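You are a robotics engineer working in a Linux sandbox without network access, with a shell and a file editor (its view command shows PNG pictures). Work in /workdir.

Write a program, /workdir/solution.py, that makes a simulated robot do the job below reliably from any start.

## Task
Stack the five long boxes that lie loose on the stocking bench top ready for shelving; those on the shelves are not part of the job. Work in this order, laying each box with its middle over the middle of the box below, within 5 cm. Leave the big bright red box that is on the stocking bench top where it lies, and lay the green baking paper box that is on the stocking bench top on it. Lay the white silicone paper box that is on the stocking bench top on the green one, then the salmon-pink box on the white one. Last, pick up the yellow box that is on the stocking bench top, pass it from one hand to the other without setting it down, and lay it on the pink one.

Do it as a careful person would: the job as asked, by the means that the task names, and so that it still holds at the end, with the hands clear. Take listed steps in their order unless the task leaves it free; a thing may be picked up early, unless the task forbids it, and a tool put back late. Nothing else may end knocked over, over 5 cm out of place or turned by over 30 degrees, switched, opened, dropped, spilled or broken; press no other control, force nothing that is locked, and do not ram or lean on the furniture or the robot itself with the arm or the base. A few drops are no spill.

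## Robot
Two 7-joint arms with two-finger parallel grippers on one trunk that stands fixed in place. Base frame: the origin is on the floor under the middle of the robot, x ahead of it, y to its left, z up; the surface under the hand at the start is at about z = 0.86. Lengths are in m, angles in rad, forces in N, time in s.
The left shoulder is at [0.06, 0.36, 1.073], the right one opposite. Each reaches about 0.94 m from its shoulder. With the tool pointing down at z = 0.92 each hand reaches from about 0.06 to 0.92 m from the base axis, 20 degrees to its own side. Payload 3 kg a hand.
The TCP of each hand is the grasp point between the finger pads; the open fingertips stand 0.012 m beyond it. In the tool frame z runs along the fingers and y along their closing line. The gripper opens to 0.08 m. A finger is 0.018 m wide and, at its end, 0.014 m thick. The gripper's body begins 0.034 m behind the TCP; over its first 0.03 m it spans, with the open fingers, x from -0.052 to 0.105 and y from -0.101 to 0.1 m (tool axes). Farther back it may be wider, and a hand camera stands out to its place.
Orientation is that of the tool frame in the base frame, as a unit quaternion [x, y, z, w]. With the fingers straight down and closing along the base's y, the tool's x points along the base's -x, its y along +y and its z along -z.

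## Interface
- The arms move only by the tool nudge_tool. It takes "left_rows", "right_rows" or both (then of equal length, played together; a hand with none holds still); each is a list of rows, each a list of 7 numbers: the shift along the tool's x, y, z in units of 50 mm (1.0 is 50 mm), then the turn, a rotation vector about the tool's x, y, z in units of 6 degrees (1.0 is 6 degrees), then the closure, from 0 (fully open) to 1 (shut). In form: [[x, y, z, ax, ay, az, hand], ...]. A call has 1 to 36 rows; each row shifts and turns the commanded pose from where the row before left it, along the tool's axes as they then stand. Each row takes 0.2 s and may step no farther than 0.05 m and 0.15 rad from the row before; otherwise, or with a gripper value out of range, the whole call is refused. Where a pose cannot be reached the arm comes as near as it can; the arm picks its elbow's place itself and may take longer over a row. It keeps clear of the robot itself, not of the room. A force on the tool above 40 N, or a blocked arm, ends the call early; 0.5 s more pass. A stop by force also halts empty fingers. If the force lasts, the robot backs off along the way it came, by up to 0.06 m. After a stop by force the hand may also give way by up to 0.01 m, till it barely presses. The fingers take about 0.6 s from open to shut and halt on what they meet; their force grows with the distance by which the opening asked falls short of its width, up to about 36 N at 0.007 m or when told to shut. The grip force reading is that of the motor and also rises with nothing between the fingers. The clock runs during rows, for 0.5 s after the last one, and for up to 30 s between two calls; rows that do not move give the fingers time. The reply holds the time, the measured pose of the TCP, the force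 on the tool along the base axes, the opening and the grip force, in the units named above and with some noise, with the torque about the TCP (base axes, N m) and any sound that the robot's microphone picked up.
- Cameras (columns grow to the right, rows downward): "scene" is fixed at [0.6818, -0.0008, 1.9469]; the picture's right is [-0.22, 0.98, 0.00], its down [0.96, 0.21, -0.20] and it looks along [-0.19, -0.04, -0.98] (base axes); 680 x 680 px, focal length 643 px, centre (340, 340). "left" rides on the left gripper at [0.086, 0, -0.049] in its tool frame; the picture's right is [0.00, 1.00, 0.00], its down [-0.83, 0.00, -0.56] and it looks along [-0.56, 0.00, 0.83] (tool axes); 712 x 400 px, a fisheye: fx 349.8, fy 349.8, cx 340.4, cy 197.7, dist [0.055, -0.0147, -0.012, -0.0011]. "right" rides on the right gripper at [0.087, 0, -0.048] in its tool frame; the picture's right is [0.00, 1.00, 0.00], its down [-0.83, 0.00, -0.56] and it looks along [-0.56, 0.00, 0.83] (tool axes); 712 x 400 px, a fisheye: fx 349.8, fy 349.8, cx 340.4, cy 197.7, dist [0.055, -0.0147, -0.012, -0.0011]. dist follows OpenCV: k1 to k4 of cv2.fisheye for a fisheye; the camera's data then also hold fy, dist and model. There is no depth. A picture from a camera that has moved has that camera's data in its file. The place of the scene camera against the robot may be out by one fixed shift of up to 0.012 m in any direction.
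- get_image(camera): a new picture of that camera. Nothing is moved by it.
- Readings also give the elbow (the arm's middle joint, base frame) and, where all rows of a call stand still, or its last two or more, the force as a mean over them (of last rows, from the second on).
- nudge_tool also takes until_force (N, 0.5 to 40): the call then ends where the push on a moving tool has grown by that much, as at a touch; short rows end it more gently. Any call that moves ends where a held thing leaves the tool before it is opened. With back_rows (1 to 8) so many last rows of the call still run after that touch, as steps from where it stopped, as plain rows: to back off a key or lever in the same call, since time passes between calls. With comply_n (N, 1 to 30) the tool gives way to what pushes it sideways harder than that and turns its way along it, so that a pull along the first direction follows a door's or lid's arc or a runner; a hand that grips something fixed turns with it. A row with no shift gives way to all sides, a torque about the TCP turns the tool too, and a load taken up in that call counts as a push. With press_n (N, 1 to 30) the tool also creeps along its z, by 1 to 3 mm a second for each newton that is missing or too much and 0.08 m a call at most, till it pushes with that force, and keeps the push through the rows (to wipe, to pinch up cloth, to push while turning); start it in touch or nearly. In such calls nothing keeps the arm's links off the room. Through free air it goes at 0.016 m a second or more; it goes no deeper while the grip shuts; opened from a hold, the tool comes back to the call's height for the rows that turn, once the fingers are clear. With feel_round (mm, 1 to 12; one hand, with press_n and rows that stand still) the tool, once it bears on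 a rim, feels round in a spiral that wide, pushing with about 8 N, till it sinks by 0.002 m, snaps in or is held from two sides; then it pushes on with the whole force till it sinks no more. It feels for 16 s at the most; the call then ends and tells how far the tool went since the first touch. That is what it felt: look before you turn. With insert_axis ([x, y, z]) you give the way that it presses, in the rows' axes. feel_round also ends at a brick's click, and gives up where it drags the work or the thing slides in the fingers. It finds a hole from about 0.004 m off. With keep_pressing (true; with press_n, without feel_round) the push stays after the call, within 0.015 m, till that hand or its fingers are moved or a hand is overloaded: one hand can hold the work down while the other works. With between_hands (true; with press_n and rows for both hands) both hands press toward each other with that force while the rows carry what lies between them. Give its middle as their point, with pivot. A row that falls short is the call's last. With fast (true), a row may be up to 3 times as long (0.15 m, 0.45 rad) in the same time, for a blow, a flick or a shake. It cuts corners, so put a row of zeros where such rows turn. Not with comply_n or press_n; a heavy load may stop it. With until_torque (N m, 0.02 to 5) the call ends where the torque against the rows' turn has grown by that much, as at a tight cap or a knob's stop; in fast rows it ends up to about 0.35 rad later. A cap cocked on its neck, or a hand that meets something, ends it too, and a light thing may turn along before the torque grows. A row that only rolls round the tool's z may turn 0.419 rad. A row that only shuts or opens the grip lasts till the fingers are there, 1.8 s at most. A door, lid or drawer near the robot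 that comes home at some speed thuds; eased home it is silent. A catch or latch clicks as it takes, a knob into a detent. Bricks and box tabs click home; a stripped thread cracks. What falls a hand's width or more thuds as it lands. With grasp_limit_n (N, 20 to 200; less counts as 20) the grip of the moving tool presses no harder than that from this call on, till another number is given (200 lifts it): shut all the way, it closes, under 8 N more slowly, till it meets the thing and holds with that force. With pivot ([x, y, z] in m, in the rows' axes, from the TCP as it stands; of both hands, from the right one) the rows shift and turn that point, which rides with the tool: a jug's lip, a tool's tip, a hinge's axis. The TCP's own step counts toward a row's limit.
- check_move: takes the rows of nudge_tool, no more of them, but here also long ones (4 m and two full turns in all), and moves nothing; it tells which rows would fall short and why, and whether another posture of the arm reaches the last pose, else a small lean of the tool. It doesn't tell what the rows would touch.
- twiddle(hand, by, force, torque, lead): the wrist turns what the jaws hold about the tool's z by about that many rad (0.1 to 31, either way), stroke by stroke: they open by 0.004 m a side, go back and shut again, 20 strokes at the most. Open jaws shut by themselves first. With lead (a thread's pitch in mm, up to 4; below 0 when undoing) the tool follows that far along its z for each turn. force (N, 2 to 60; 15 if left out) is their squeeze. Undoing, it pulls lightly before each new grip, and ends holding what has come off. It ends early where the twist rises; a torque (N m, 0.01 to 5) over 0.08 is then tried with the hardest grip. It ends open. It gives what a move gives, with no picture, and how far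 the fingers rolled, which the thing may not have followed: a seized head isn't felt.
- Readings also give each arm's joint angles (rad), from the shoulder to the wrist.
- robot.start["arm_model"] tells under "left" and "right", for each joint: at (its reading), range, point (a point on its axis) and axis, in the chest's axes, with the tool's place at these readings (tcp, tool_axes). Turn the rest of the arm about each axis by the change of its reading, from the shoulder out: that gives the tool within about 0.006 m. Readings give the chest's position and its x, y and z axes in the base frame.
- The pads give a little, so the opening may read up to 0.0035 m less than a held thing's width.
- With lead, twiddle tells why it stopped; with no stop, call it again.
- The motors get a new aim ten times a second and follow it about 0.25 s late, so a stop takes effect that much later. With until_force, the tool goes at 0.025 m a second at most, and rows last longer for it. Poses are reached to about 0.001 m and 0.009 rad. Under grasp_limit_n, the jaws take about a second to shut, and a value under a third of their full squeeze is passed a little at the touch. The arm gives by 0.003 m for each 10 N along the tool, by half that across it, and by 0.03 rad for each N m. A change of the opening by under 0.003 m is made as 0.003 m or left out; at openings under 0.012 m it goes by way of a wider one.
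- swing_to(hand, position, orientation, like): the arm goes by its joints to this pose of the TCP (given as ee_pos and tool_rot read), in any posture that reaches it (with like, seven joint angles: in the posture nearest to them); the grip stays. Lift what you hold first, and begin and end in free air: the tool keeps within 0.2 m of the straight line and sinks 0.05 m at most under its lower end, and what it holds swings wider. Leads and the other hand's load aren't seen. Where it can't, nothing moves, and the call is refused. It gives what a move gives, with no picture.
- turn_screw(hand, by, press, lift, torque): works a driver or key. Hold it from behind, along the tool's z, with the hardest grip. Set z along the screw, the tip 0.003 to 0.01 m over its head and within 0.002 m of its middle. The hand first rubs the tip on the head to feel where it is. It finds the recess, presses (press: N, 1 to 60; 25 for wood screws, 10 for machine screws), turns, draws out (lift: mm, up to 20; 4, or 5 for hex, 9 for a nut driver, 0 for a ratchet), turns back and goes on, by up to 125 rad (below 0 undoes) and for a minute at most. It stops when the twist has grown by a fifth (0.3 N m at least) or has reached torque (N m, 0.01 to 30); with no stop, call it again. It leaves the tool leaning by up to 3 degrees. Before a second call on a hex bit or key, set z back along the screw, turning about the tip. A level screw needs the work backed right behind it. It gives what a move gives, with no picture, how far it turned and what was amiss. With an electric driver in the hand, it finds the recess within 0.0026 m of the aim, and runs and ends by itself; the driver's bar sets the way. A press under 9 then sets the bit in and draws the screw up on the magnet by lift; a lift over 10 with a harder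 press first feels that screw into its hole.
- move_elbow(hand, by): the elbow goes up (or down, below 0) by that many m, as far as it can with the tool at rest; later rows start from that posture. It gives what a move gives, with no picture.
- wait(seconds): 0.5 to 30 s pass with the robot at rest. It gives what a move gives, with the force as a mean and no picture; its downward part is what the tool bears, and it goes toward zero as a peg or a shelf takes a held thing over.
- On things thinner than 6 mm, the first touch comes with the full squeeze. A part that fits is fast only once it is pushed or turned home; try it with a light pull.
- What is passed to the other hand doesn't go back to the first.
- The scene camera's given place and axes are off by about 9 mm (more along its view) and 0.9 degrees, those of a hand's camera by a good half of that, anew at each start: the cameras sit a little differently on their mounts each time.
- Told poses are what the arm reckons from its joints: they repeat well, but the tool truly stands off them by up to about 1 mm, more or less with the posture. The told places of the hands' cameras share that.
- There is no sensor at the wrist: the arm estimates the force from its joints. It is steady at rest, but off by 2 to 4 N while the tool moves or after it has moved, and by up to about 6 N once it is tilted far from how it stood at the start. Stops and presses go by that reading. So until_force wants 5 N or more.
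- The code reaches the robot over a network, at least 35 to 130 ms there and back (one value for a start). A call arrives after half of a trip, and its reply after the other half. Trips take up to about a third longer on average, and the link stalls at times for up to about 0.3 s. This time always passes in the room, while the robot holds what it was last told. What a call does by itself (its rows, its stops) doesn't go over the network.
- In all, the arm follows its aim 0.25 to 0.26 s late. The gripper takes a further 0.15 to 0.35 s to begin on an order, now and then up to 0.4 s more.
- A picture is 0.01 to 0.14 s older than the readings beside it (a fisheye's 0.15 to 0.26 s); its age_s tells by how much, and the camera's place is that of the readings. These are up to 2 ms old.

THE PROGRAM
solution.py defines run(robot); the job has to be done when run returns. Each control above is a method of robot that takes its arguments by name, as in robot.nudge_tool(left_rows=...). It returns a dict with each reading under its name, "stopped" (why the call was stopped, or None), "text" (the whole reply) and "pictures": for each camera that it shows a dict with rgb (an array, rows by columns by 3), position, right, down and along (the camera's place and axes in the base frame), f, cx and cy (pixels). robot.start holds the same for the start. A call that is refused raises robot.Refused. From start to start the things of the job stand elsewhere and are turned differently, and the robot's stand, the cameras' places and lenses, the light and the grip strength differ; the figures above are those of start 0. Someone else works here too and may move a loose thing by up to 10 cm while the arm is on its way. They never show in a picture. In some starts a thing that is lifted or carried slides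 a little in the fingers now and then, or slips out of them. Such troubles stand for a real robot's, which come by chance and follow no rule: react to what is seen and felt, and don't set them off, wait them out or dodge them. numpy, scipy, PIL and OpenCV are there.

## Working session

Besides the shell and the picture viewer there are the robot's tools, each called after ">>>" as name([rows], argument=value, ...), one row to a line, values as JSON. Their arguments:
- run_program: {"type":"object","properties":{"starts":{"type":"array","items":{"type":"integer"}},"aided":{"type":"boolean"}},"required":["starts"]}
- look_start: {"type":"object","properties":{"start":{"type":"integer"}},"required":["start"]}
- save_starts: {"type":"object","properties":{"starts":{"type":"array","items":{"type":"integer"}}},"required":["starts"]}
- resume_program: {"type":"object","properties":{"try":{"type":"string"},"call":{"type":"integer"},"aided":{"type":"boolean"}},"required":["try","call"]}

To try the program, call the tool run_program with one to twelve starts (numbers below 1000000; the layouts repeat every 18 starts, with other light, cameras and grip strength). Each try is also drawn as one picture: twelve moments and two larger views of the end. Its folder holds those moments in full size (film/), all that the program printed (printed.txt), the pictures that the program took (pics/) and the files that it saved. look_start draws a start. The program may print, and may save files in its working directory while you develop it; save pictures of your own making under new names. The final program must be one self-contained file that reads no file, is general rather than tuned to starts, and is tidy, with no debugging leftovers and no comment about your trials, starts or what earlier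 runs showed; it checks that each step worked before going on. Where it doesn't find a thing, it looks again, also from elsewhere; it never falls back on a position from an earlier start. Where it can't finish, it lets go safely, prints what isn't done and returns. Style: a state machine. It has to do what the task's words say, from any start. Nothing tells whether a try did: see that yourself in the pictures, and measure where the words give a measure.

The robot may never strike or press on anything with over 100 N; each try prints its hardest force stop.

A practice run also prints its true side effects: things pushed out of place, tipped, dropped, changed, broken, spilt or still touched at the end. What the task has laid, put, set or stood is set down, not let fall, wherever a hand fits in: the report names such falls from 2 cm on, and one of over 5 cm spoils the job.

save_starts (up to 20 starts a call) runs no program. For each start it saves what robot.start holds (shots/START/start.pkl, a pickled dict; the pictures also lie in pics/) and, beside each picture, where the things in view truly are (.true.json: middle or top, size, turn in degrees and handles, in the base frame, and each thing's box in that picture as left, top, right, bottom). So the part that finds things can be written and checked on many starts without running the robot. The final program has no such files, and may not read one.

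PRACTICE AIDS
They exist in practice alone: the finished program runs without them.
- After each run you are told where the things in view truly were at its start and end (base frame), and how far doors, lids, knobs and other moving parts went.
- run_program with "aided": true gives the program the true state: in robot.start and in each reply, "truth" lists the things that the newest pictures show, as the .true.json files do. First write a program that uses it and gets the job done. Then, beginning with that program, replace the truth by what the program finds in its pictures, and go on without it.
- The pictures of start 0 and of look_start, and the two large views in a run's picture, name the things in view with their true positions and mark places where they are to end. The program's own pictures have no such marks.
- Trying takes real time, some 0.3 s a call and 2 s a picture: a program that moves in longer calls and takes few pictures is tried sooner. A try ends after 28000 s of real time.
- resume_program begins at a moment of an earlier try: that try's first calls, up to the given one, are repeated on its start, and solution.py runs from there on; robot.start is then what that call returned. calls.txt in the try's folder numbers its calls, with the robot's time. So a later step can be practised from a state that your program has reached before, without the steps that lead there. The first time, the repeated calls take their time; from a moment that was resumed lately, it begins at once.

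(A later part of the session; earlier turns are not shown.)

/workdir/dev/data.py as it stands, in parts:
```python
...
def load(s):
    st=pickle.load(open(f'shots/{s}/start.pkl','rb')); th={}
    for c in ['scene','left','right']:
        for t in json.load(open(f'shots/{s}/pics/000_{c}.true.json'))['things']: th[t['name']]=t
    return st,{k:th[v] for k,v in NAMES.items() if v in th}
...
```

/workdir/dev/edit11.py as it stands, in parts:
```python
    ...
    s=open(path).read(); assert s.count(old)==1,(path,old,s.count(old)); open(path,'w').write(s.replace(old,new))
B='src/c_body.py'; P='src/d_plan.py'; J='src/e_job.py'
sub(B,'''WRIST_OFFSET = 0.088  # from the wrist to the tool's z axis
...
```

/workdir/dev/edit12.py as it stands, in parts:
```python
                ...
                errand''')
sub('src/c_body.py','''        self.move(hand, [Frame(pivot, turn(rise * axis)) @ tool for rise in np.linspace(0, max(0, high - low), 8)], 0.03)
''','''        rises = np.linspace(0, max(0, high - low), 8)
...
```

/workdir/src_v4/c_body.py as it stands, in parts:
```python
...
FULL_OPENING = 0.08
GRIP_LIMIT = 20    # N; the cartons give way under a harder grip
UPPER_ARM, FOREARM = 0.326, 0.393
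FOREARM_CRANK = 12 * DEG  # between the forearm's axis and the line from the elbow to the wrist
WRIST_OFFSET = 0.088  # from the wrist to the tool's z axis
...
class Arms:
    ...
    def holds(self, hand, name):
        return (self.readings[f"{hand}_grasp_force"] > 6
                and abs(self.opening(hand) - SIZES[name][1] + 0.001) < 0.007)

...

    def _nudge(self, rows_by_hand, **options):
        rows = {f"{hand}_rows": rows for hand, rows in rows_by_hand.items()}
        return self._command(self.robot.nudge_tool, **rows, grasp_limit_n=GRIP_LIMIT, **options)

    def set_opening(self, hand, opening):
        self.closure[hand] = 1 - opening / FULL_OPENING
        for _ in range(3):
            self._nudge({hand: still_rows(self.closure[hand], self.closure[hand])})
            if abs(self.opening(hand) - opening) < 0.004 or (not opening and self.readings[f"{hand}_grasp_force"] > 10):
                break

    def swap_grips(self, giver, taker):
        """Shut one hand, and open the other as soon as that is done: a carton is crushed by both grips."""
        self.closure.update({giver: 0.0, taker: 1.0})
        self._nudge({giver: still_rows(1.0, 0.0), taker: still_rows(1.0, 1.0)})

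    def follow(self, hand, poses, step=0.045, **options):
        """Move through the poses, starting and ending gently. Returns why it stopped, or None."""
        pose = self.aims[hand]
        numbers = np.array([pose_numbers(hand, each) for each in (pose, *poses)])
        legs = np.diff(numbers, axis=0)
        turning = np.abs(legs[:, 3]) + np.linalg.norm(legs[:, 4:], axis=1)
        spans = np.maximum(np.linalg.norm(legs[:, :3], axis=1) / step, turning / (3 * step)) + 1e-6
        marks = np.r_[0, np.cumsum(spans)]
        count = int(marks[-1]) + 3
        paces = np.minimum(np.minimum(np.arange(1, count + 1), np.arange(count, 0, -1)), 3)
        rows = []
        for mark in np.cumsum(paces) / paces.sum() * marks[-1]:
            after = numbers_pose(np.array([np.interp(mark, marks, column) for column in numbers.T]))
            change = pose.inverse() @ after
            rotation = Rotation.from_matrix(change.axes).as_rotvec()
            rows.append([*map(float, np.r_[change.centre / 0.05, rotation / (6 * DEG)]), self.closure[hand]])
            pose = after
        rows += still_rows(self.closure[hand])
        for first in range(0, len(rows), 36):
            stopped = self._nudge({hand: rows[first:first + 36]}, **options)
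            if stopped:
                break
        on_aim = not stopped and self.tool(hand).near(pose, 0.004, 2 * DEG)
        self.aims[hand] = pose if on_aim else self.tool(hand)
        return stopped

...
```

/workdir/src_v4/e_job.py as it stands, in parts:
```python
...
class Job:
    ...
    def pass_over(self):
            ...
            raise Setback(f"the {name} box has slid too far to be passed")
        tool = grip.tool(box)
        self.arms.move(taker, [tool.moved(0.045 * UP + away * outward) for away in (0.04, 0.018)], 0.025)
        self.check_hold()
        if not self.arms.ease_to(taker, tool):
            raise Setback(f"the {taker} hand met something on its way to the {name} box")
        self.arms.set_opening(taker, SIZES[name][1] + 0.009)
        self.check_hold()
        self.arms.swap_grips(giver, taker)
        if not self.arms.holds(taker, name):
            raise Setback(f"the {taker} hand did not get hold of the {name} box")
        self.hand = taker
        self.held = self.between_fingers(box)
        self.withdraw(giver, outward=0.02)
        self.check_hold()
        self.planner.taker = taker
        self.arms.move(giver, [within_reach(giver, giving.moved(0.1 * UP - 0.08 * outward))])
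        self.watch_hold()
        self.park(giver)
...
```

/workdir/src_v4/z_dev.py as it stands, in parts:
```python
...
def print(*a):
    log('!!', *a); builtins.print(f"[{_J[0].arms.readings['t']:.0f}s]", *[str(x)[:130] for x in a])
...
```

```bash
cd /workdir && cat dev/probe_shut.py; cat dev/t_swap.py; cat src/z_dev.py; ls runs | tail -30
```

```text
def run(robot):
    h='left'
    def go(*ws):
        r=robot.nudge_tool(**{h+'_rows':[[0.0]*6+[1-w/0.08] for w in ws]},grasp_limit_n=20)
        return r
    def show(n,r,t0): return f"{n} {r[h+'_gripper_width']*1000:.1f}/{r[h+'_grasp_force']:.0f}/{r['t']-t0:.1f}s"
    for name,pre,ask in (('53->47',0.053,0.047),('59->47',0.059,0.047),('53->0',0.053,0),('59->0',0.059,0),('80->47',0.08,0.047),('80->0',0.08,0)):
        out=[]
        for i in range(4):
            a=go(pre,pre); r=go(ask,ask); out.append(show(f"[{a[h+'_gripper_width']*1000:.1f}]",r,a['t']))
        print(name,' '.join(out))
import glob,pickle,numpy as np
rows=[]
for f in sorted(glob.glob('runs/*/calls.pkl')):
    try: calls=pickle.load(open(f,'rb'))
    except Exception as e: continue
    prev=None
    for k,kw,r in calls:
        if k=='nudge_tool' and 'left_rows' in kw and 'right_rows' in kw and prev and all(abs(x)<1e-9 for row in kw['left_rows'] for x in row[:6]):
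            L,R=[[row[6] for row in kw[h+'_rows']] for h in ('left','right')]
            if L[-1]!=R[-1]:
                giver,taker=('left','right') if L[-1]==0 else ('right','left')
                rows.append((f.split('/')[1],L,R,round(r['t']-prev['t'],1),prev[giver+'_grasp_force'],prev[giver+'_gripper_width'],prev[taker+'_gripper_width'],r[taker+'_grasp_force'],r[taker+'_gripper_width']))
        if 't' in r and 'left_grasp_force' in r: prev=r
print(len(rows))
rows2=[r for r in rows if len(r[1])==2]
for r in rows:
    if len(r[1])!=2: print(r)
a=np.array([r[3:] for r in rows2]); print(len(a)); print(np.percentile(a,[0,5,25,50,75,95,100],axis=0))
for r in sorted(rows2,key=lambda r:-(r[4]+r[7]))[:14]: print(r)
print('dented')
for r in rows2:
    if min(r[5],r[8])<0.0487: print(r)
# widths in single-hand holds over time
print('holds')
NOM={0.049:'yw',0.054:'p',0.057:'g'}
for f in sorted(glob.glob('runs/*/calls.pkl')):
    if f<'runs/020': continue
    try: calls=pickle.load(open(f,'rb'))
    except Exception as e: continue
    for h in ('left','right'):
        seq=[]
        for i,(k,kw,r) in enumerate(calls+[('x',{}, {'t':0,h+'_grasp_force':0,h+'_gripper_width':0})]):
            if h+'_grasp_force' not in r: continue
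            if r[h+'_grasp_force']>10 and r[h+'_gripper_width']>0.04: seq.append((i,r[h+'_gripper_width'],r[h+'_grasp_force']))
            elif seq:
                w=np.array([s[1] for s in seq]); nom=min(NOM,key=lambda n:abs(n-w[0]))
                if w.min()<nom-0.0007: print(f.split('/')[1],h,NOM[nom],seq[0][0],[round(x*1000,1) for x in w][:12],max(s[2] for s in seq))
                seq=[]


# ---- development wrapper
import builtins, pickle, time as _time, traceback
_LOG = open('log.txt', 'w')
_N = {'red':'zip bag box','green':'baking paper box','white':'silicone paper box','pink':'kitchen foil box','yellow':'cling film box'}
def log(*a): builtins.print(*a, file=_LOG, flush=True)
_J = []
_INJECT = 0
_MEDDLE = 0
_UPSET = 0
def print(*a):
    log('!!', *a); builtins.print(f"[{_J[0].arms.readings['t']:.0f}s]", *[str(x)[:130] for x in a])
_P = []; _bp = bottom_print
def bottom_print(view, box, face, others):
    v = _bp(view, box, face, others); _P.append((face, round(float(v), 2))); return v
_uf = Arms.unfold
def _unfold(a, h):
    log('!! UNFOLD', h, a.readings[h+'_joint angles']); _uf(a, h)
Arms.unfold = _unfold
class _Spy:
    def __init__(s, robot):
        s._r = robot; s.start = robot.start; s.Refused = robot.Refused; s.calls = []; s.truth = {}; s.note('start', {}, robot.start)
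        s.rng = np.random.default_rng(int(np.asarray(robot.start['pictures']['scene']['rgb']).sum())); s.budget = _INJECT; s.state = ''
    def note(s, k, kw, r):
        s.calls.append((k, kw, {a: b for a, b in r.items() if a != 'pictures'}))
        for t in r.get('truth') or []:
            for n, m in _N.items():
                if t['name'] == m:
                    o = s.truth.get(n); j = _J[0] if _J else None
                    if o and not (s.state in ('roll', 'staging') and n == j.errand.name) and np.linalg.norm(np.subtract(o['centre'], t['centre'])) > 0.004 and j and n in j.boxes and np.linalg.norm(j.boxes[n].centre - t['centre']) > 0.008:
                        log(f"   MOVED {n} call {len(s.calls)-1} t {r.get('t')} {o['centre']} {o['yaw']} -> {t['centre']} {t['yaw']} tilt {t['tilt']} L {r.get('left_ee_pos')} R {r.get('right_ee_pos')}")
                    s.truth[n] = t
        if r.get('stopped'):
            h = 'left' if 'left_rows' in kw else 'right'
            log(f"   stop call {len(s.calls)-1} {r['stopped'][:90]} at {r[h+'_ee_pos']} F {r[h+'_contact_force']}")
    def __getattr__(s, k):
        def f(**kw):
            j = _J[0] if _J else None; key = j and j.held and j.hand + '_rows'; hit = False
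            if k == 'nudge_tool' and s.budget and key in kw and 'until_force' not in kw and len(kw[key]) >= 7 and kw[key][0][6] == 1:
                rows = kw[key]; side = sum(np.hypot(r[0], r[1]) for r in rows) * 0.05
                if side > 0.1 and s.rng.random() < {'lay': 0.6, 'aim': 0.1}.get(s.state, 0) * {'yellow': 1.6, 'pink': 0.5}.get(j.held.name, 0.2):
                    n = int(s.rng.integers(1, len(rows) - 4)); s.budget -= 1; hit = True
                    kw = {**kw, key: rows[:n] + [[*r[:6], 0.0] for r in rows[n:n + 3]]}
            r = getattr(s._r, k)(**kw)
            if hit: r['stopped'] = f'injected in row {n} of {len(rows)}'
            if k == 'get_image' and j: r['state'] = dict(at=s.state, hand=j.hand, held=j.held and (j.held.centre, j.held.axes, j.held.name), boxes={n: (b.centre, b.axes) for n, b in j.boxes.items()}, cams={n: (c.error.copy(), c.bench) for n, c in j.arms.cameras.items()})
            s.note(k, kw, r)
            if hit: log('   FELL', j.held.name, {a: b for a, b in (s.truth.get(j.held.name) or {}).items() if a in ('centre', 'yaw', 'tilt')})
            return r
        return f
def _err(spy, b):
    t = spy.truth.get(b.name)
    s = f"{b.name[0]}({b.centre[0]:.3f},{b.centre[1]:.3f},{b.centre[2]:.3f},{b.yaw/DEG:.0f},{b.slope/DEG:.1f})"
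    if t:
        e = (b.centre - t['centre']) @ b.axes * 1000
        s += f"e[{e[0]:.0f},{e[1]:.0f},{e[2]:.0f},{wrap(b.yaw/DEG-t['yaw'],180):.1f},t{t['tilt']}]"
    return s
def _meddle(job, spy):
    import copy
    rng = spy.rng; twin = Job.__new__(Job)
    twin.__dict__.update({k: v for k, v in job.__dict__.items() if not callable(v)})
    twin.boxes = dict(job.boxes); twin.untouched = set(); twin.planner = copy.copy(job.planner); twin.planner.taker = None; twin.planner.failed = []
    stack = stack_of(job.boxes); loose = [n for n, b in job.boxes.items() if b not in stack]
    u = rng.random()
    name = 'red' if len(stack) == 1 and u < 0.5 else job.errand.name if u < 0.8 else str(rng.choice(loose))
    box = job.boxes[name]; obstacles = apart_from(job.boxes, name); errand = None
    for _ in range(400):
        a, d = rng.uniform(0, 6.283), rng.uniform(0.02, 0.10)
        goal = Box.flat(name, box.centre[:2] + d * np.array([np.cos(a), np.sin(a)]), box.yaw + rng.uniform(-20, 20) * DEG * (rng.random() < 0.6))
        if twin.planner.bench.room(goal.underside()).min() > 0.005 and min(o.beside(goal.underside()).min() for o in obstacles) > 0.025:
            errand = twin.planner.carry(box, goal, obstacles, HANDS)
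            if errand and abs(wrap(errand.goal.yaw - box.yaw)) < 1 and errand.cost < 4: break
            errand = None
    if not errand: return False
    keep = dict(job.arms.aims); width = {h: FULL_OPENING * (1 - job.arms.closure[h]) for h in HANDS}
    twin.errand, twin.hand = errand, errand.hand
    try:
        if twin.sight() is State.GRASP and twin.grasp() is State.LAY: twin.lay()
    except Setback as e:
        log('   meddling fell short', e); twin.recover(); twin.survey()
    twin.park(*HANDS)
    for h in HANDS:
        twin.arms.set_opening(h, width[h]); twin.travel(h, keep[h])
    b = twin.boxes.get(name, goal)
    log(f'   MOVED by meddling before {spy.state}: {name} by {np.round(b.centre - box.centre, 3)[:2]} {wrap(b.yaw - box.yaw, np.pi) / DEG:.0f} deg, call {len(spy.calls) - 1}')
    return True
def _upset(job, spy):
    import copy
    rng = spy.rng; twin = Job.__new__(Job); name = job.errand.name
    twin.__dict__.update({k: v for k, v in job.__dict__.items() if not callable(v)})
    twin.boxes = dict(job.boxes); twin.untouched = set(); twin.fallen = set(); twin.planner = copy.copy(job.planner); twin.planner.failed = []
    if rng.random() < 0.5: twin.boxes[name] = twin.boxes[name].reversed()
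    done = 0; spy.state = 'staging'
    for _ in range(1 + (rng.random() < 0.25)):
        twin.errand = twin.planner.turn_over(twin.boxes[name], twin.boxes)
        if not twin.errand: break
        twin.hand = twin.errand.hand
        try:
            if twin.sight() is State.GRASP and twin.grasp() is State.ROLL: twin.roll(); twin.verify(); done += 1
        except Setback as e:
            log('!! staging fell short', e); job.held, job.hand = twin.held, twin.hand; done += 1; break
    if done:
        log(f'   FELL staged {name} x{done} call {len(spy.calls) - 1}', {a: b for a, b in (spy.truth.get(name) or {}).items() if a in ('centre', 'yaw', 'tilt')})
        job.boxes.pop(name); job.dropped = name
    return done
def run(robot):
    meddles = [_MEDDLE]; upsets = [_UPSET]
    for c in ('scene', *HANDS):
        if c not in robot.start.setdefault('pictures', {}): robot.start['pictures'][c] = robot.get_image(camera=c)['pictures'][c]
    spy = _Spy(robot); job = Job(spy); _J.append(job)
    if _UPSET < 0: upsets = [0]; job.fallen = set(ORDER[1:])
    def wrap_state(n):
        f = getattr(job, n)
        def g(*a):
            spy.state = n
            if meddles[0] and n in ('sight', 'grasp') and not job.survey_due and spy.rng.random() < 0.35: meddles[0] -= _meddle(job, spy)
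            if upsets[0] and n == 'sight' and job.errand.stacking and job.errand.name not in job.__dict__.setdefault('asked', set()):
                job.asked.add(job.errand.name)
                if spy.rng.random() < {'pink': 0.9}.get(job.errand.name, 0.4) and _upset(job, spy):
                    upsets[0] -= 1; raise Setback('staged')
                spy.state = n
            c = _time.process_time(); r = f(*a); e = job.errand
            s = f"{n:9s} t{job.arms.readings['t']:.0f} call{len(spy.calls)-1} cpu{_time.process_time()-c:.1f} "
            if n == 'survey': s += ' '.join(_err(spy, b) for b in job.boxes.values()) + ' cam ' + str({k: np.round(c.error*[1e3,1e3,1e3,57,57,57],1).tolist() for k, c in job.arms.cameras.items()})
            elif n == 'plan' and r is State.SIGHT and isinstance(e.grip, Press): s += f"{e.name} {e.hand} pull c{e.cost:.1f} press{e.grip.way},{e.grip.offset},{e.grip.tilt/DEG:.0f} by {np.round(e.goal.centre-job.boxes[e.name].centre,2)}"
            elif n == 'plan' and r is State.SIGHT: s += f"{e.name} {e.hand} {'stack' if e.stacking else 'roll' if e.rolling else 'aside'} c{e.cost:.1f} grip{np.round([e.grip.way,e.grip.offset,e.grip.depth,e.grip.opening,e.grip.tilt/DEG,e.grip.lean/DEG],3).tolist()} goal {np.round(e.goal.centre,3)} {e.goal.yaw/DEG:.0f} meet {e.meeting and np.round(e.meeting.centre,2)}"
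            elif n == 'inspect': s += f"{e.name} FELL? tilt {(spy.truth.get(e.name) or {}).get('tilt')} -> {'roll %s by %s' % (np.round(e.goal.centre[:2], 2), e.hand) if e.rolling else 'stack'} {_P}"; _P.clear()
            elif job.held: s += 'held ' + _err(spy, job.held_box()) + f" F{job.arms.readings[job.hand+'_grasp_force']} q{job.arms.readings[job.hand+'_joint angles']}"
            elif e and e.name in job.boxes: s += _err(spy, job.boxes[e.name])
            log(s); return r
        setattr(job, n, g)
    for n in 'survey plan inspect sight pull grasp pass_over aim lay roll verify recover'.split(): wrap_state(n)
    try: job.run()
    except Exception: log(traceback.format_exc()); raise
    finally: pickle.dump(spy.calls, open('calls.pkl', 'wb'))
070_start610009
070_start610010
070_start610011
070_start610016
070_start610017
071_start720000
071_start720001
071_start720002
071_start720003
071_start720004
071_start720005
071_start720006
071_start720007
071_start720008
072_start720009
072_start720010
072_start720011
072_start720012
072_start720013
072_start720014
072_start720015
072_start720016
072_start720017
073_start720014
074_start720014
075_start720014
076_start720014
077_start720014
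078_start720014
079_start720014
```

```bash
cd /workdir && python3 dev/t_swap.py | tail -60 | cut -c1-170; grep -n "GIVER_OFFSET\|TAKER_OFFSET" src/d_plan.py | head; sed -n 118,132p runs/072_start720014/calls.txt | cut -c1-200
```

```text
('028_start71', [1.0, 0.0], [1.0, 1.0], 3.0, 20.5, 0.049, 0.0589, 21.1, 0.049)
('034_start300', [1.0, 0.0], [1.0, 1.0], 3.0, 20.4, 0.049, 0.06, 20.6, 0.049)
('028_start56', [1.0, 0.0], [1.0, 1.0], 2.8, 20.4, 0.049, 0.0591, 20.5, 0.049)
dented
('027_start27', [1.0, 0.0], [1.0, 1.0], 3.2, 19.6, 0.0487, 0.06, 18.1, 0.0485)
('027_start42', [1.0, 0.0], [1.0, 1.0], 2.7, 17.5, 0.0482, 0.059, 17.2, 0.047)
('028_start61', [1.0, 0.0], [1.0, 1.0], 2.7, 17.7, 0.0486, 0.0587, 18.2, 0.0491)
('029_start86', [1.0, 0.0], [1.0, 1.0], 2.9, 17.6, 0.049, 0.0598, 17.1, 0.0483)
('030_start198', [1.0, 0.0], [1.0, 1.0], 2.2, 18.6, 0.049, 0.0587, 17.8, 0.0485)
('031_start211', [1.0, 1.0], [1.0, 0.0], 2.4, 18.6, 0.0489, 0.0606, 19.4, 0.0483)
('031_start229', [1.0, 0.0], [1.0, 1.0], 3.2, 17.7, 0.0488, 0.0589, 20.1, 0.0469)
('031_start230', [1.0, 0.0], [1.0, 1.0], 3.2, 20.0, 0.0486, 0.0591, 20.1, 0.0477)
('032_start254', [1.0, 0.0], [1.0, 1.0], 2.7, 19.0, 0.0488, 0.0591, 18.2, 0.0485)
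('032_start258', [1.0, 0.0], [1.0, 1.0], 2.9, 19.3, 0.0492, 0.0597, 18.5, 0.0485)
('033_start284', [1.0, 0.0], [1.0, 1.0], 2.5, 18.0, 0.0486, 0.0587, 19.2, 0.0482)
('034_start302', [1.0, 0.0], [1.0, 1.0], 2.3, 17.4, 0.049, 0.0605, 19.8, 0.0479)
('034_start305', [1.0, 0.0], [1.0, 1.0], 2.9, 20.4, 0.0488, 0.0607, 19.1, 0.0486)
('034_start306', [1.0, 0.0], [1.0, 1.0], 1.8, 21.8, 0.0489, 0.0588, 21.7, 0.0478)
('037_start314', [1.0, 0.0], [1.0, 1.0], 2.8, 17.9, 0.049, 0.0594, 17.8, 0.0486)
('037_start319', [1.0, 0.0], [1.0, 1.0], 2.5, 20.3, 0.0489, 0.0588, 19.1, 0.048)
('037_start321', [1.0, 0.0], [1.0, 1.0], 1.8, 22.2, 0.0487, 0.0585, 21.6, 0.0482)
('046_start302', [1.0, 0.0], [1.0, 1.0], 2.1, 17.3, 0.049, 0.0591, 18.1, 0.0476)
('047_start311', [1.0, 0.0], [1.0, 1.0], 2.1, 19.4, 0.0489, 0.0594, 19.4, 0.0486)
('065_start2005', [1.0, 0.0], [1.0, 1.0], 2.5, 20.1, 0.049, 0.0587, 19.2, 0.0486)
('065_start2023', [1.0, 0.0], [1.0, 1.0], 2.2, 16.9, 0.0491, 0.0588, 0.1, 0.045)
holds
027_start27 right yw 236 [np.float64(48.2), np.float64(48.2), np.float64(48.2), np.float64(48.2), np.float64(48.2), np.float64(48.2)] 20.5
027_start42 left yw 75 [np.float64(48.2), np.float64(48.2), np.float64(48.2), np.float64(48.2), np.float64(48.2), np.float64(48.2), np.float64(48.2), np.float64(48.2)] 18
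027_start42 right g 53 [np.float64(58.1), np.float64(57.1), np.float64(55.7), np.float64(55.7), np.float64(55.7), np.float64(53.0)] 18.3
027_start42 right yw 86 [np.float64(47.0), np.float64(47.0), np.float64(47.0), np.float64(47.0), np.float64(47.0), np.float64(47.0), np.float64(47.0), np.float64(47.0), n
030_start204 right g 67 [np.float64(58.5), np.float64(58.5), np.float64(58.5), np.float64(58.5), np.float64(58.5), np.float64(55.4)] 16.8
030_start207 right g 53 [np.float64(58.1), np.float64(58.1), np.float64(58.1), np.float64(58.1), np.float64(58.1), np.float64(54.5)] 18.2
031_start214 right g 11 [np.float64(56.2), np.float64(56.2), np.float64(56.2), np.float64(56.2), np.float64(56.2), np.float64(56.2)] 18.1
031_start229 right yw 131 [np.float64(46.9), np.float64(46.9), np.float64(46.9), np.float64(46.9), np.float64(46.9), np.float64(46.9), np.float64(46.9), np.float64(46.9),
031_start230 right yw 128 [np.float64(47.7), np.float64(47.7), np.float64(47.7), np.float64(47.7), np.float64(47.7)] 20.5
031_start230 right yw 144 [np.float64(47.7), np.float64(47.7)] 18.4
031_start230 right yw 158 [np.float64(47.7), np.float64(47.7), np.float64(47.7), np.float64(47.7), np.float64(47.7), np.float64(47.7)] 18.3
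032_start254 right yw 46 [np.float64(48.5), np.float64(48.2), np.float64(48.2), np.float64(48.2), np.float64(48.2), np.float64(48.2)] 18.9
032_start258 right yw 153 [np.float64(48.5), np.float64(48.5), np.float64(48.5), np.float64(48.5), np.float64(48.5), np.float64(48.5), np.float64(48.5), np.float64(48.5),
032_start261 right g 53 [np.float64(58.3), np.float64(58.3), np.float64(58.0), np.float64(57.3), np.float64(57.3), np.float64(54.2)] 17.9
033_start284 right yw 198 [np.float64(48.2), np.float64(48.2), np.float64(48.2), np.float64(48.2), np.float64(48.2)] 19.2
033_start284 right yw 214 [np.float64(48.2), np.float64(48.2), np.float64(48.2), np.float64(48.2), np.float64(48.2), np.float64(48.2)] 19.4
034_start302 right yw 105 [np.float64(47.9), np.float64(47.9), np.float64(47.9), np.float64(47.9), np.float64(47.9), np.float64(47.9), np.float64(47.9), np.float64(47.9),
034_start305 right yw 32 [np.float64(48.4), np.float64(48.2), np.float64(48.2), np.float64(48.2), np.float64(48.2), np.float64(48.2)] 18.2
034_start306 right yw 154 [np.float64(47.8), np.float64(47.8), np.float64(47.8), np.float64(47.8), np.float64(47.8), np.float64(47.8), np.float64(47.8), np.float64(47.8),
037_start312 right p 64 [np.float64(52.9), np.float64(50.8), np.float64(50.8), np.float64(50.8), np.float64(50.8), np.float64(49.0)] 18.0
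037_start312 right g 85 [np.float64(58.2), np.float64(56.1), np.float64(55.0), np.float64(55.0), np.float64(55.0), np.float64(53.9)] 18.1
037_start319 right yw 86 [np.float64(48.0), np.float64(48.0), np.float64(48.0), np.float64(48.0), np.float64(48.0), np.float64(48.0), np.float64(48.0), np.float64(48.0), 
037_start321 right yw 103 [np.float64(48.2), np.float64(48.2), np.float64(48.2), np.float64(48.2), np.float64(48.2), np.float64(48.2), np.float64(48.2), np.float64(48.2),
046_start302 right yw 202 [np.float64(47.6), np.float64(47.6), np.float64(47.6), np.float64(47.6), np.float64(47.6), np.float64(47.6), np.float64(47.6), np.float64(47.6),
046_start305 left p 111 [np.float64(53.6), np.float64(53.1), np.float64(53.1), np.float64(53.1), np.float64(53.1)] 18.9
046_start305 right yw 32 [np.float64(48.4), np.float64(48.2), np.float64(48.2), np.float64(48.2), np.float64(48.2), np.float64(48.1)] 18.1
046_start305 right yw 89 [np.float64(47.9), np.float64(47.9), np.float64(47.9), np.float64(47.9), np.float64(47.9), np.float64(47.9)] 18.8
065_start1999 right p 184 [np.float64(53.1), np.float64(52.6), np.float64(52.4), np.float64(52.4), np.float64(52.4), np.float64(49.0)] 21.7
065_start2003 right p 181 [np.float64(53.2), np.float64(53.2), np.float64(53.2), np.float64(53.2), np.float64(53.2), np.float64(49.0)] 17.2
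065_start2007 right g 121 [np.float64(58.0), np.float64(55.1), np.float64(55.1), np.float64(55.1), np.float64(55.1), np.float64(54.0)] 17.4
065_start2023 right yw 365 [np.float64(48.2), np.float64(48.2), np.float64(48.2)] 17.1
065_start2023 right yw 388 [np.float64(48.3), np.float64(48.0), np.float64(48.0), np.float64(48.0), np.float64(48.0)] 21.6
065_start2023 right yw 406 [np.float64(48.2), np.float64(48.2), np.float64(48.2), np.float64(48.2), np.float64(48.2), np.float64(48.2)] 17.5
068_start2007 right g 53 [np.float64(58.0), np.float64(54.7), np.float64(54.0), np.float64(54.0), np.float64(54.0)] 17.3
7:GIVER_OFFSET = 0.047    # from the middle of the box; much more, and it tips in the fingers
8:TAKER_OFFSET = 0.041
63:        ways = product((1, -1), [GIVER_OFFSET], [PASS_DEPTH], openings, [PASS_TILT])
73:    return Grip(-giver_grip.way, TAKER_OFFSET, PASS_DEPTH, FULL_OPENING, PASS_TILT)
215:        grip = Grip(1, GIVER_OFFSET, PASS_DEPTH, FULL_OPENING, PASS_TILT)
118 194.7 s nudge_tool
119 195.6 s nudge_tool
120 199.8 s nudge_tool
121 199.9 s get_image
122 201.9 s nudge_tool
123 205.3 s nudge_tool
124 206.7 s nudge_tool
125 208.8 s nudge_tool
126 209.8 s nudge_tool
127 211.5 s nudge_tool
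128 213.1 s nudge_tool
129 213.1 s get_image
130 216.3 s nudge_tool
131 221.6 s nudge_tool
132 221.7 s get_image
```

```bash
cd /workdir && cat > dev/probe_swap.py <<'E'
def run(robot):
    G,T='left','right'
    last=[robot.start]
    def row(w): return [0.0]*6+[1-w/0.08]
    def go(name,**ws):
        r=robot.nudge_tool(**{h+'_rows':[row(w) for w in v] for h,v in ws.items()},grasp_limit_n=20)
        y=[t for t in (robot.get_image(camera='scene').get('truth') or []) if 'cling' in t['name']]
        print(name,{h:(round(r[h+'_gripper_width']*1000,1),r[h+'_grasp_force']) for h in (G,T)},round(r['t']-last[0]['t'],1),r['stopped'],[(t['centre'],t['tilt']) for t in y][:1])
        last[0]=r; return r
    w=robot.start[G+'_gripper_width']; print(w)
    go('taker light',right=[w-0.002]*2)
    go('giver light',left=[w-0.004]*2)
    go('taker more',right=[w-0.005]*2)
    go('giver open',left=[0.08]*2)
    go('taker shut',right=[0.0]*2)
E
cp dev/probe_swap.py solution.py
```

```text
(no output)
```

>>> resume_program(try="072_start720014", call=124, aided=true)

```text
start 720014: the program ran to its end; ended at 214 s after 10 calls; force stops 0; side effects: bench box is still touched; picture: runs/080_start720014/film.png
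truly, at the start (base frame, m): baking paper box middle [0.536, -0.255, 0.889], turned -90.0 degrees; zip bag box middle [0.702, -0.31, 0.891], turned 82.0 degrees; silicone paper box middle [0.862, -0.361, 0.885], turned -85.0 degrees; kitchen foil box middle [0.805, 0.13, 0.888], turned -90.0 degrees; cling film box middle [0.685, 0.194, 0.885], turned 88.0 degrees; front carton flap middle [0.944, 0.105, 1.007], turned to 128.0 degrees (shut 0.0, open 150.0); delivery note middle [0.76, 0.32, 0.86], turned -94.0 degrees
truly, at the end (base frame, m): baking paper box middle [0.704, -0.31, 0.95], turned -98.0 degrees; zip bag box middle [0.702, -0.31, 0.891], turned 82.0 degrees; silicone paper box middle [0.705, -0.308, 1.004], turned -98.0 degrees; kitchen foil box middle [0.705, -0.307, 1.057], turned -99.0 degrees; cling film box middle [0.619, 0.12, 0.952], turned 90.0 degrees; delivery note middle [0.762, 0.32, 0.86], turned -94.0 degrees; ink pad middle [0.57, 0.45, 0.868], turned -90.0 degrees; rubber stamp middle [0.88, 0.315, 0.899], turned -82.0 degrees; front carton flap middle [0.944, 0.105, 1.007], turned to 128.0 degrees (shut 0.0, open 150.0); handle bag roll middle [1.002, 0.107, 0.89], turned -90.0 degrees; clear key middle [0.943, 0.404, 0.901], slid to -0.0 (shut 0.0, open 0.004); handle bag roll middle [1.029, 0.107, 0.935], turned -90.0 degrees; open carton middle [1.055, 0.105, 0.916], turned -90.0 degrees; handle bag roll middle [1.055, 0.105, 0.89], turned -90.0 degrees; print key middle [0.943, 0.462, 0.901], slid to -0.0 (shut 0.0, open 0.004); sponge middle [0.57, 0.6, 0.876]
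truly, parts that move: front carton flap turns from 0 (shut) to 150 (open) degrees: 128 at the start, 128 to 128 on the way, 128 at the end; clear key slides from 0 (shut) to 4 (open) mm: -0 at the start, -0 to -0 on the way, -0 at the end; print key slides from 0 (shut) to 4 (open) mm: -0 at the start, -0 to -0 on the way, -0 at the end
0.0472
taker light {'left': (47.2, 21.1), 'right': (47.3, 3.9)} 1.4 None [([0.619, 0.12, 0.953], 1)]
giver light {'left': (47.3, 11.2), 'right': (47.5, 6.6)} 1.5 None [([0.619, 0.119, 0.953], 1)]
taker more {'left': (47.2, 11.2), 'right': (47.3, 12.6)} 1.4 None [([0.619, 0.119, 0.953], 1)]
giver open {'left': (79.9, 0.0), 'right': (47.3, 13.5)} 1.4 None [([0.619, 0.119, 0.952], 1)]
taker shut {'left': (79.9, 0.1), 'right': (47.3, 22.0)} 1.5 None [([0.619, 0.12, 0.952], 1)]
```

```bash
cd /workdir && cat > dev/probe_swap.py <<'E'
def run(robot):
    G,T=('left','right') if robot.start['left_grasp_force']>robot.start['right_grasp_force'] else ('right','left')
    last=[robot.start]
    def row(w): return [0.0]*6+[1-w/0.08]
    def go(name,ws):
        r=robot.nudge_tool(**{h+'_rows':[row(w) for w in v] for h,v in ws.items()},grasp_limit_n=20)
        print(name,[(round(r[h+'_gripper_width']*1000,1),r[h+'_grasp_force'],r[h+'_contact_force']) for h in (G,T)],round(r['t']-last[0]['t'],1),r['stopped'])
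        last[0]=r; return r
    w=robot.start[G+'_gripper_width']; print(G,w,robot.start[G+'_grasp_force'],robot.start[T+'_gripper_width'])
    l=w-0.002
    go('taker light',{T:[l]*2})
    go('giver light',{G:[l]*2})
    go('taker shut',{T:[0.0]*2})
    go('giver open',{G:[0.08]*2})
E
cp dev/probe_swap.py solution.py
python3 - <<'E'
import pickle
for d in ('031_start229','027_start42','046_start302','034_start306','031_start230'):
    calls=pickle.load(open(f'runs/{d}/calls.pkl','rb'))
    for i,(k,kw,r) in enumerate(calls):
        if k=='nudge_tool' and 'left_rows' in kw and 'right_rows' in kw: print(d,i,r['t'],r['left_gripper_width'],r['right_gripper_width'])
E
grep -n "" runs/031_start229/calls.txt | sed -n 128,133p
```

```text
031_start229 131 238.2 0.08 0.0469
027_start42 86 139.2 0.0799 0.047
046_start302 202 327.8 0.0798 0.0476
034_start306 154 253.1 0.0796 0.0478
031_start230 128 233.8 0.0795 0.0477
128:128 230.0 s nudge_tool
129:129 233.2 s nudge_tool
130:130 235.0 s nudge_tool
131:131 238.2 s nudge_tool
132:132 239.2 s nudge_tool
133:133 241.0 s nudge_tool
```

>>> resume_program(try="072_start720014", call=124)

```text
start 720014: the program ran to its end; ended at 212 s after 4 calls; force stops 0; side effects: bench box is still touched; picture: runs/081_start720014/film.png
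truly, at the start (base frame, m): baking paper box middle [0.536, -0.255, 0.889], turned -90.0 degrees; zip bag box middle [0.702, -0.31, 0.891], turned 82.0 degrees; silicone paper box middle [0.862, -0.361, 0.885], turned -85.0 degrees; kitchen foil box middle [0.805, 0.13, 0.888], turned -90.0 degrees; cling film box middle [0.685, 0.194, 0.885], turned 88.0 degrees; front carton flap middle [0.944, 0.105, 1.007], turned to 128.0 degrees (shut 0.0, open 150.0); delivery note middle [0.76, 0.32, 0.86], turned -94.0 degrees
truly, at the end (base frame, m): baking paper box middle [0.704, -0.31, 0.95], turned -98.0 degrees; zip bag box middle [0.702, -0.31, 0.891], turned 82.0 degrees; silicone paper box middle [0.705, -0.308, 1.004], turned -98.0 degrees; kitchen foil box middle [0.705, -0.307, 1.057], turned -99.0 degrees; cling film box middle [0.619, 0.119, 0.952], turned 90.0 degrees; delivery note middle [0.762, 0.32, 0.86], turned -94.0 degrees; ink pad middle [0.57, 0.45, 0.868], turned -90.0 degrees; rubber stamp middle [0.88, 0.315, 0.899], turned -82.0 degrees; front carton flap middle [0.944, 0.105, 1.007], turned to 128.0 degrees (shut 0.0, open 150.0); handle bag roll middle [1.002, 0.107, 0.89], turned -90.0 degrees; clear key middle [0.943, 0.404, 0.901], slid to -0.0 (shut 0.0, open 0.004); handle bag roll middle [1.029, 0.107, 0.935], turned -90.0 degrees; open carton middle [1.055, 0.105, 0.916], turned -90.0 degrees; handle bag roll middle [1.055, 0.105, 0.89], turned -90.0 degrees; print key middle [0.943, 0.462, 0.901], slid to -0.0 (shut 0.0, open 0.004); sponge middle [0.57, 0.6, 0.876]
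truly, parts that move: front carton flap turns from 0 (shut) to 150 (open) degrees: 128 at the start, 128 to 128 on the way, 128 at the end; clear key slides from 0 (shut) to 4 (open) mm: -0 at the start, -0 to -0 on the way, -0 at the end; print key slides from 0 (shut) to 4 (open) mm: -0 at the start, -0 to -0 on the way, -0 at the end
left 0.0472 20.8 0.0587
taker light [(47.2, 21.1, [-1.7, 0.6, -0.5]), (47.3, 3.9, [2.2, 0.2, 0.8])] 1.4 None
giver light [(47.5, 7.0, [-3.0, 1.0, -1.0]), (47.5, 7.1, [2.0, -0.8, 1.9])] 1.4 None
taker shut [(47.2, 6.2, [-2.0, 0.7, -1.0]), (47.2, 20.9, [1.0, -0.5, 1.9])] 1.3 None
giver open [(79.9, 0.0, [0.8, 1.3, 0.3]), (47.2, 21.1, [2.4, -0.5, 1.1])] 1.4 None
```

>>> resume_program(try="031_start229", call=130)

```text
start 229: the program ran to its end; ended at 241 s after 4 calls; force stops 0; side effects: bench box is still touched; picture: runs/082_start229/film.png
truly, at the start (base frame, m): baking paper box middle [0.51, -0.288, 0.889], turned -71.0 degrees; zip bag box middle [0.643, -0.14, 0.891], turned -90.0 degrees; silicone paper box middle [0.802, -0.197, 0.885], turned -117.0 degrees; kitchen foil box middle [0.755, 0.23, 0.888], turned -90.0 degrees; cling film box middle [0.59, 0.307, 0.885], turned -76.0 degrees; front carton flap middle [0.894, 0.205, 1.007], turned to 128.0 degrees (shut 0.0, open 150.0); delivery note middle [0.71, 0.42, 0.86], turned -94.0 degrees; rubber stamp middle [0.83, 0.415, 0.899], turned -82.0 degrees; ink pad middle [0.52, 0.55, 0.868], turned -90.0 degrees
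truly, at the end (base frame, m): baking paper box middle [0.643, -0.139, 0.95], turned -90.0 degrees; zip bag box middle [0.643, -0.14, 0.891], turned -90.0 degrees; silicone paper box middle [0.643, -0.14, 1.004], turned -90.0 degrees; kitchen foil box middle [0.643, -0.139, 1.057], turned -89.0 degrees; cling film box middle [0.529, 0.278, 0.954], turned -91.0 degrees; delivery note middle [0.711, 0.42, 0.86], turned -94.0 degrees; ink pad middle [0.52, 0.55, 0.868], turned -90.0 degrees; rubber stamp middle [0.83, 0.415, 0.899], turned -82.0 degrees; front carton flap middle [0.894, 0.205, 1.007], turned to 128.0 degrees (shut 0.0, open 150.0); sponge middle [0.52, 0.7, 0.876]; clear key middle [0.893, 0.504, 0.901], slid to -0.0 (shut 0.0, open 0.004); handle bag roll middle [0.952, 0.207, 0.89], turned -90.0 degrees; print key middle [0.893, 0.562, 0.901], slid to -0.0 (shut 0.0, open 0.004); kitchen scale tare button middle [0.81, 0.669, 0.879], slid to -0.0 (shut 0.0, open 0.002)
truly, parts that move: front carton flap turns from 0 (shut) to 150 (open) degrees: 128 at the start, 128 to 128 on the way, 128 at the end; right carton flap turns from 0 (shut) to 150 (open) degrees: 112 at the start, 112 to 112 on the way, 112 at the end; left carton flap turns from 0 (shut) to 150 (open) degrees: 108 at the start, 108 to 108 on the way, 108 at the end; clear key slides from 0 (shut) to 4 (open) mm: -0 at the start, -0 to -0 on the way, -0 at the end; station power switch turns from -12 (shut) to 12 (open) degrees: 12 at the start, 12 to 12 on the way, 12 at the end; print key slides from 0 (shut) to 4 (open) mm: -0 at the start, -0 to -0 on the way, -0 at the end; kitchen scale tare button slides from 0 (shut) to 2 (open) mm: -0 at the start, -0 to -0 on the way, -0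 at the end
left 0.0488 17.5 0.0589
taker light [(48.3, 19.2, [-3.6, 1.3, -2.8]), (48.3, 11.0, [1.9, -0.3, -0.7])] 2.3 None
giver light [(48.3, 10.8, [-2.8, 1.1, -3.0]), (48.5, 11.5, [1.3, -0.8, -0.7])] 1.1 None
taker shut [(48.1, 10.3, [-3.1, 1.1, -2.6]), (48.1, 20.8, [0.9, -0.5, -0.5])] 1.5 None
giver open [(80.0, 0.1, [-1.1, -0.1, -0.2]), (47.9, 19.2, [-0.5, 0.9, -0.4])] 1.4 None
```

>>> resume_program(try="027_start42", call=85)

```text
start 42: the program ran to its end; ended at 142 s after 4 calls; force stops 0; side effects: bench box is still touched; picture: runs/083_start42/film.png
truly, at the start (base frame, m): baking paper box middle [0.437, -0.3, 0.889], turned 86.0 degrees; zip bag box middle [0.643, -0.29, 0.891], turned -90.0 degrees; silicone paper box middle [0.81, -0.329, 0.885], turned -105.0 degrees; kitchen foil box middle [0.755, 0.08, 0.888], turned -90.0 degrees; cling film box middle [0.531, 0.171, 0.885], turned -73.0 degrees
truly, at the end (base frame, m): baking paper box middle [0.643, -0.29, 0.95], turned 90.0 degrees; zip bag box middle [0.643, -0.29, 0.891], turned -90.0 degrees; silicone paper box middle [0.644, -0.291, 1.004], turned -90.0 degrees; kitchen foil box middle [0.642, -0.288, 1.057], turned -90.0 degrees; cling film box middle [0.533, 0.159, 0.954], turned -90.0 degrees; delivery note middle [0.708, 0.27, 0.86], turned -94.0 degrees; ink pad middle [0.52, 0.4, 0.868], turned -90.0 degrees; top bench drawer middle [0.631, 0.352, 0.728], slid to 0.0 (shut 0.0, open 0.4); rubber stamp middle [0.83, 0.265, 0.899], turned -82.0 degrees; sponge middle [0.52, 0.55, 0.876]; front carton flap middle [0.894, 0.055, 1.007], turned to 128.0 degrees (shut 0.0, open 150.0); clear key middle [0.893, 0.354, 0.901], slid to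 -0.0 (shut 0.0, open 0.004); handle bag roll middle [0.952, 0.057, 0.89], turned -90.0 degrees; station power switch middle [0.933, 0.381, 0.901], turned to 12.0 degrees (shut -12.0, open 12.0)
truly, parts that move: right cupboard door turns from 0 (shut) to 105 (open) degrees: 0 at the start, 0 to 0 on the way, 0 at the end; right carton flap turns from 0 (shut) to 150 (open) degrees: 112 at the start, 112 to 112 on the way, 112 at the end; front carton flap turns from 0 (shut) to 150 (open) degrees: 128 at the start, 128 to 128 on the way, 128 at the end; left carton flap turns from 0 (shut) to 150 (open) degrees: 108 at the start, 108 to 108 on the way, 108 at the end; clear key slides from 0 (shut) to 4 (open) mm: -0 at the start, -0 to -0 on the way, -0 at the end; station power switch turns from -12 (shut) to 12 (open) degrees: 12 at the start, 12 to 12 on the way, 12 at the end; top bench drawer slides from 0 (shut) to 400 (open) mm: 0 at the start, 0 to 0 on the way, 0 at the end; print key slides from 0 (shut) to 4 (open) mm: -0 at the start, -0 to -0 on the way, -0 at the end
left 0.0482 18.1 0.059
taker light [(48.2, 18.0, [2.5, 1.3, -0.8]), (48.2, 5.8, [-0.6, -1.1, 0.1])] 1.4 None
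giver light [(48.5, 8.5, [2.4, 0.6, 0.2]), (48.5, 6.6, [-0.8, -0.6, 0.2])] 1.4 None
taker shut [(48.2, 7.6, [3.3, 0.7, -0.6]), (48.2, 19.5, [-1.9, -0.7, 0.1])] 1.4 None
giver open [(79.9, 0.0, [0.7, 0.6, 1.0]), (48.0, 18.6, [0.4, -0.1, -0.2])] 1.3 None
```

>>> resume_program(try="046_start302", call=201)

```text
start 302: the program ran to its end; ended at 331 s after 4 calls; force stops 0; side effects: bench box is still touched; picture: runs/084_start302/film.png
truly, at the start (base frame, m): baking paper box middle [0.536, -0.255, 0.889], turned -89.0 degrees; zip bag box middle [0.702, -0.31, 0.891], turned 82.0 degrees; silicone paper box middle [0.862, -0.361, 0.885], turned -84.0 degrees; kitchen foil box middle [0.805, 0.13, 0.888], turned -90.0 degrees; cling film box middle [0.685, 0.194, 0.885], turned 88.0 degrees; front carton flap middle [0.944, 0.105, 1.007], turned to 128.0 degrees (shut 0.0, open 150.0); delivery note middle [0.76, 0.32, 0.86], turned -94.0 degrees; ink pad middle [0.57, 0.45, 0.868], turned -90.0 degrees; rubber stamp middle [0.88, 0.315, 0.899], turned -82.0 degrees
truly, at the end (base frame, m): baking paper box middle [0.702, -0.31, 0.95], turned -98.0 degrees; zip bag box middle [0.702, -0.31, 0.891], turned 82.0 degrees; silicone paper box middle [0.699, -0.309, 1.004], turned -98.0 degrees; kitchen foil box middle [0.699, -0.308, 1.057], turned -98.0 degrees; cling film box middle [0.56, -0.001, 0.954], turned 90.0 degrees; delivery note middle [0.761, 0.32, 0.86], turned -94.0 degrees; front carton flap middle [0.944, 0.105, 1.007], turned to 128.0 degrees (shut 0.0, open 150.0); ink pad middle [0.57, 0.45, 0.868], turned -90.0 degrees; rubber stamp middle [0.88, 0.315, 0.899], turned -82.0 degrees
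truly, parts that move: front carton flap turns from 0 (shut) to 150 (open) degrees: 128 at the start, 128 to 128 on the way, 128 at the end; right carton flap turns from 0 (shut) to 150 (open) degrees: 112 at the start, 112 to 112 on the way, 112 at the end; left carton flap turns from 0 (shut) to 150 (open) degrees: 108 at the start, 108 to 108 on the way, 108 at the end; clear key slides from 0 (shut) to 4 (open) mm: -0 at the start, -0 to -0 on the way, -0 at the end; print key slides from 0 (shut) to 4 (open) mm: -0 at the start, -0 to -0 on the way, -0 at the end; station power switch turns from -12 (shut) to 12 (open) degrees: 12 at the start, 12 to 12 on the way, 12 at the end; kitchen scale tare button slides from 0 (shut) to 2 (open) mm: -0 at the start, -0 to -0 on the way, -0 at the end
left 0.049 17.3 0.0591
taker light [(49.0, 17.3, [2.4, 0.5, -2.2]), (49.0, 10.6, [2.1, -1.4, 0.9])] 1.3 None
giver light [(49.0, 11.4, [2.3, 0.5, -2.4]), (49.0, 11.1, [2.4, -1.2, 0.8])] 1.5 None
taker shut [(48.7, 10.3, [2.4, 0.6, -2.3]), (48.7, 21.0, [2.7, -1.4, 0.9])] 1.4 None
giver open [(79.8, 0.0, [2.2, 0.2, -0.3]), (48.7, 19.8, [2.7, 0.1, 1.5])] 1.3 None
```

```bash
cd /workdir && cp -r src src_v5 && python3 - <<'E'
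import re
p='src/c_body.py'; s=open(p).read()
old=s[s.index('    def swap_grips('):s.index('    def follow(')]
s=s.replace(old,'''    def shift_grip(self, giver, taker):
        """Tighten one hand on what the other holds, and ease that one: two full grips crush a carton."""
        light = self.opening(giver) - LIGHT_SQUEEZE
        for hand, opening in ((taker, light), (giver, light), (taker, 0.0)):
            self.set_opening(hand, opening)

''')
s=s.replace('''GRIP_LIMIT = 20    # N; the cartons give way under a harder grip
''','''GRIP_LIMIT = 20    # N; the cartons give way under a harder grip
LIGHT_SQUEEZE = 0.002  # an opening this much under a carton's width holds it lightly
''')
open(p,'w').write(s)
p='src/e_job.py'; s=open(p).read()
old='''        self.arms.swap_grips(giver, taker)
        if not self.arms.holds(taker, name):
'''
assert old in s
s=s.replace(old,'''        self.arms.shift_grip(giver, taker)
        if not self.arms.holds(taker, name):
            self.arms.set_opening(giver, 0.0)
''')
open(p,'w').write(s)
p='src/c_body.py'; s=open(p).read()
old=s[s.index('    def _nudge('):s.index('    def shift_grip(')]
print(old)
E
grep -n "_nudge\|still_rows" src/*.py
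```

```text
    def _nudge(self, rows_by_hand, **options):
        rows = {f"{hand}_rows": rows for hand, rows in rows_by_hand.items()}
        return self._command(self.robot.nudge_tool, **rows, grasp_limit_n=GRIP_LIMIT, **options)

    def set_opening(self, hand, opening):
        self.closure[hand] = 1 - opening / FULL_OPENING
        for _ in range(3):
            self._nudge({hand: still_rows(self.closure[hand], self.closure[hand])})
            if abs(self.opening(hand) - opening) < 0.004 or (not opening and self.readings[f"{hand}_grasp_force"] > 10):
                break


src/c_body.py:115:def still_rows(*closures):
src/c_body.py:182:    def _nudge(self, rows_by_hand, **options):
src/c_body.py:189:            self._nudge({hand: still_rows(self.closure[hand], self.closure[hand])})
src/c_body.py:216:        rows += still_rows(self.closure[hand])
src/c_body.py:218:            stopped = self._nudge({hand: rows[first:first + 36]}, **options)
```

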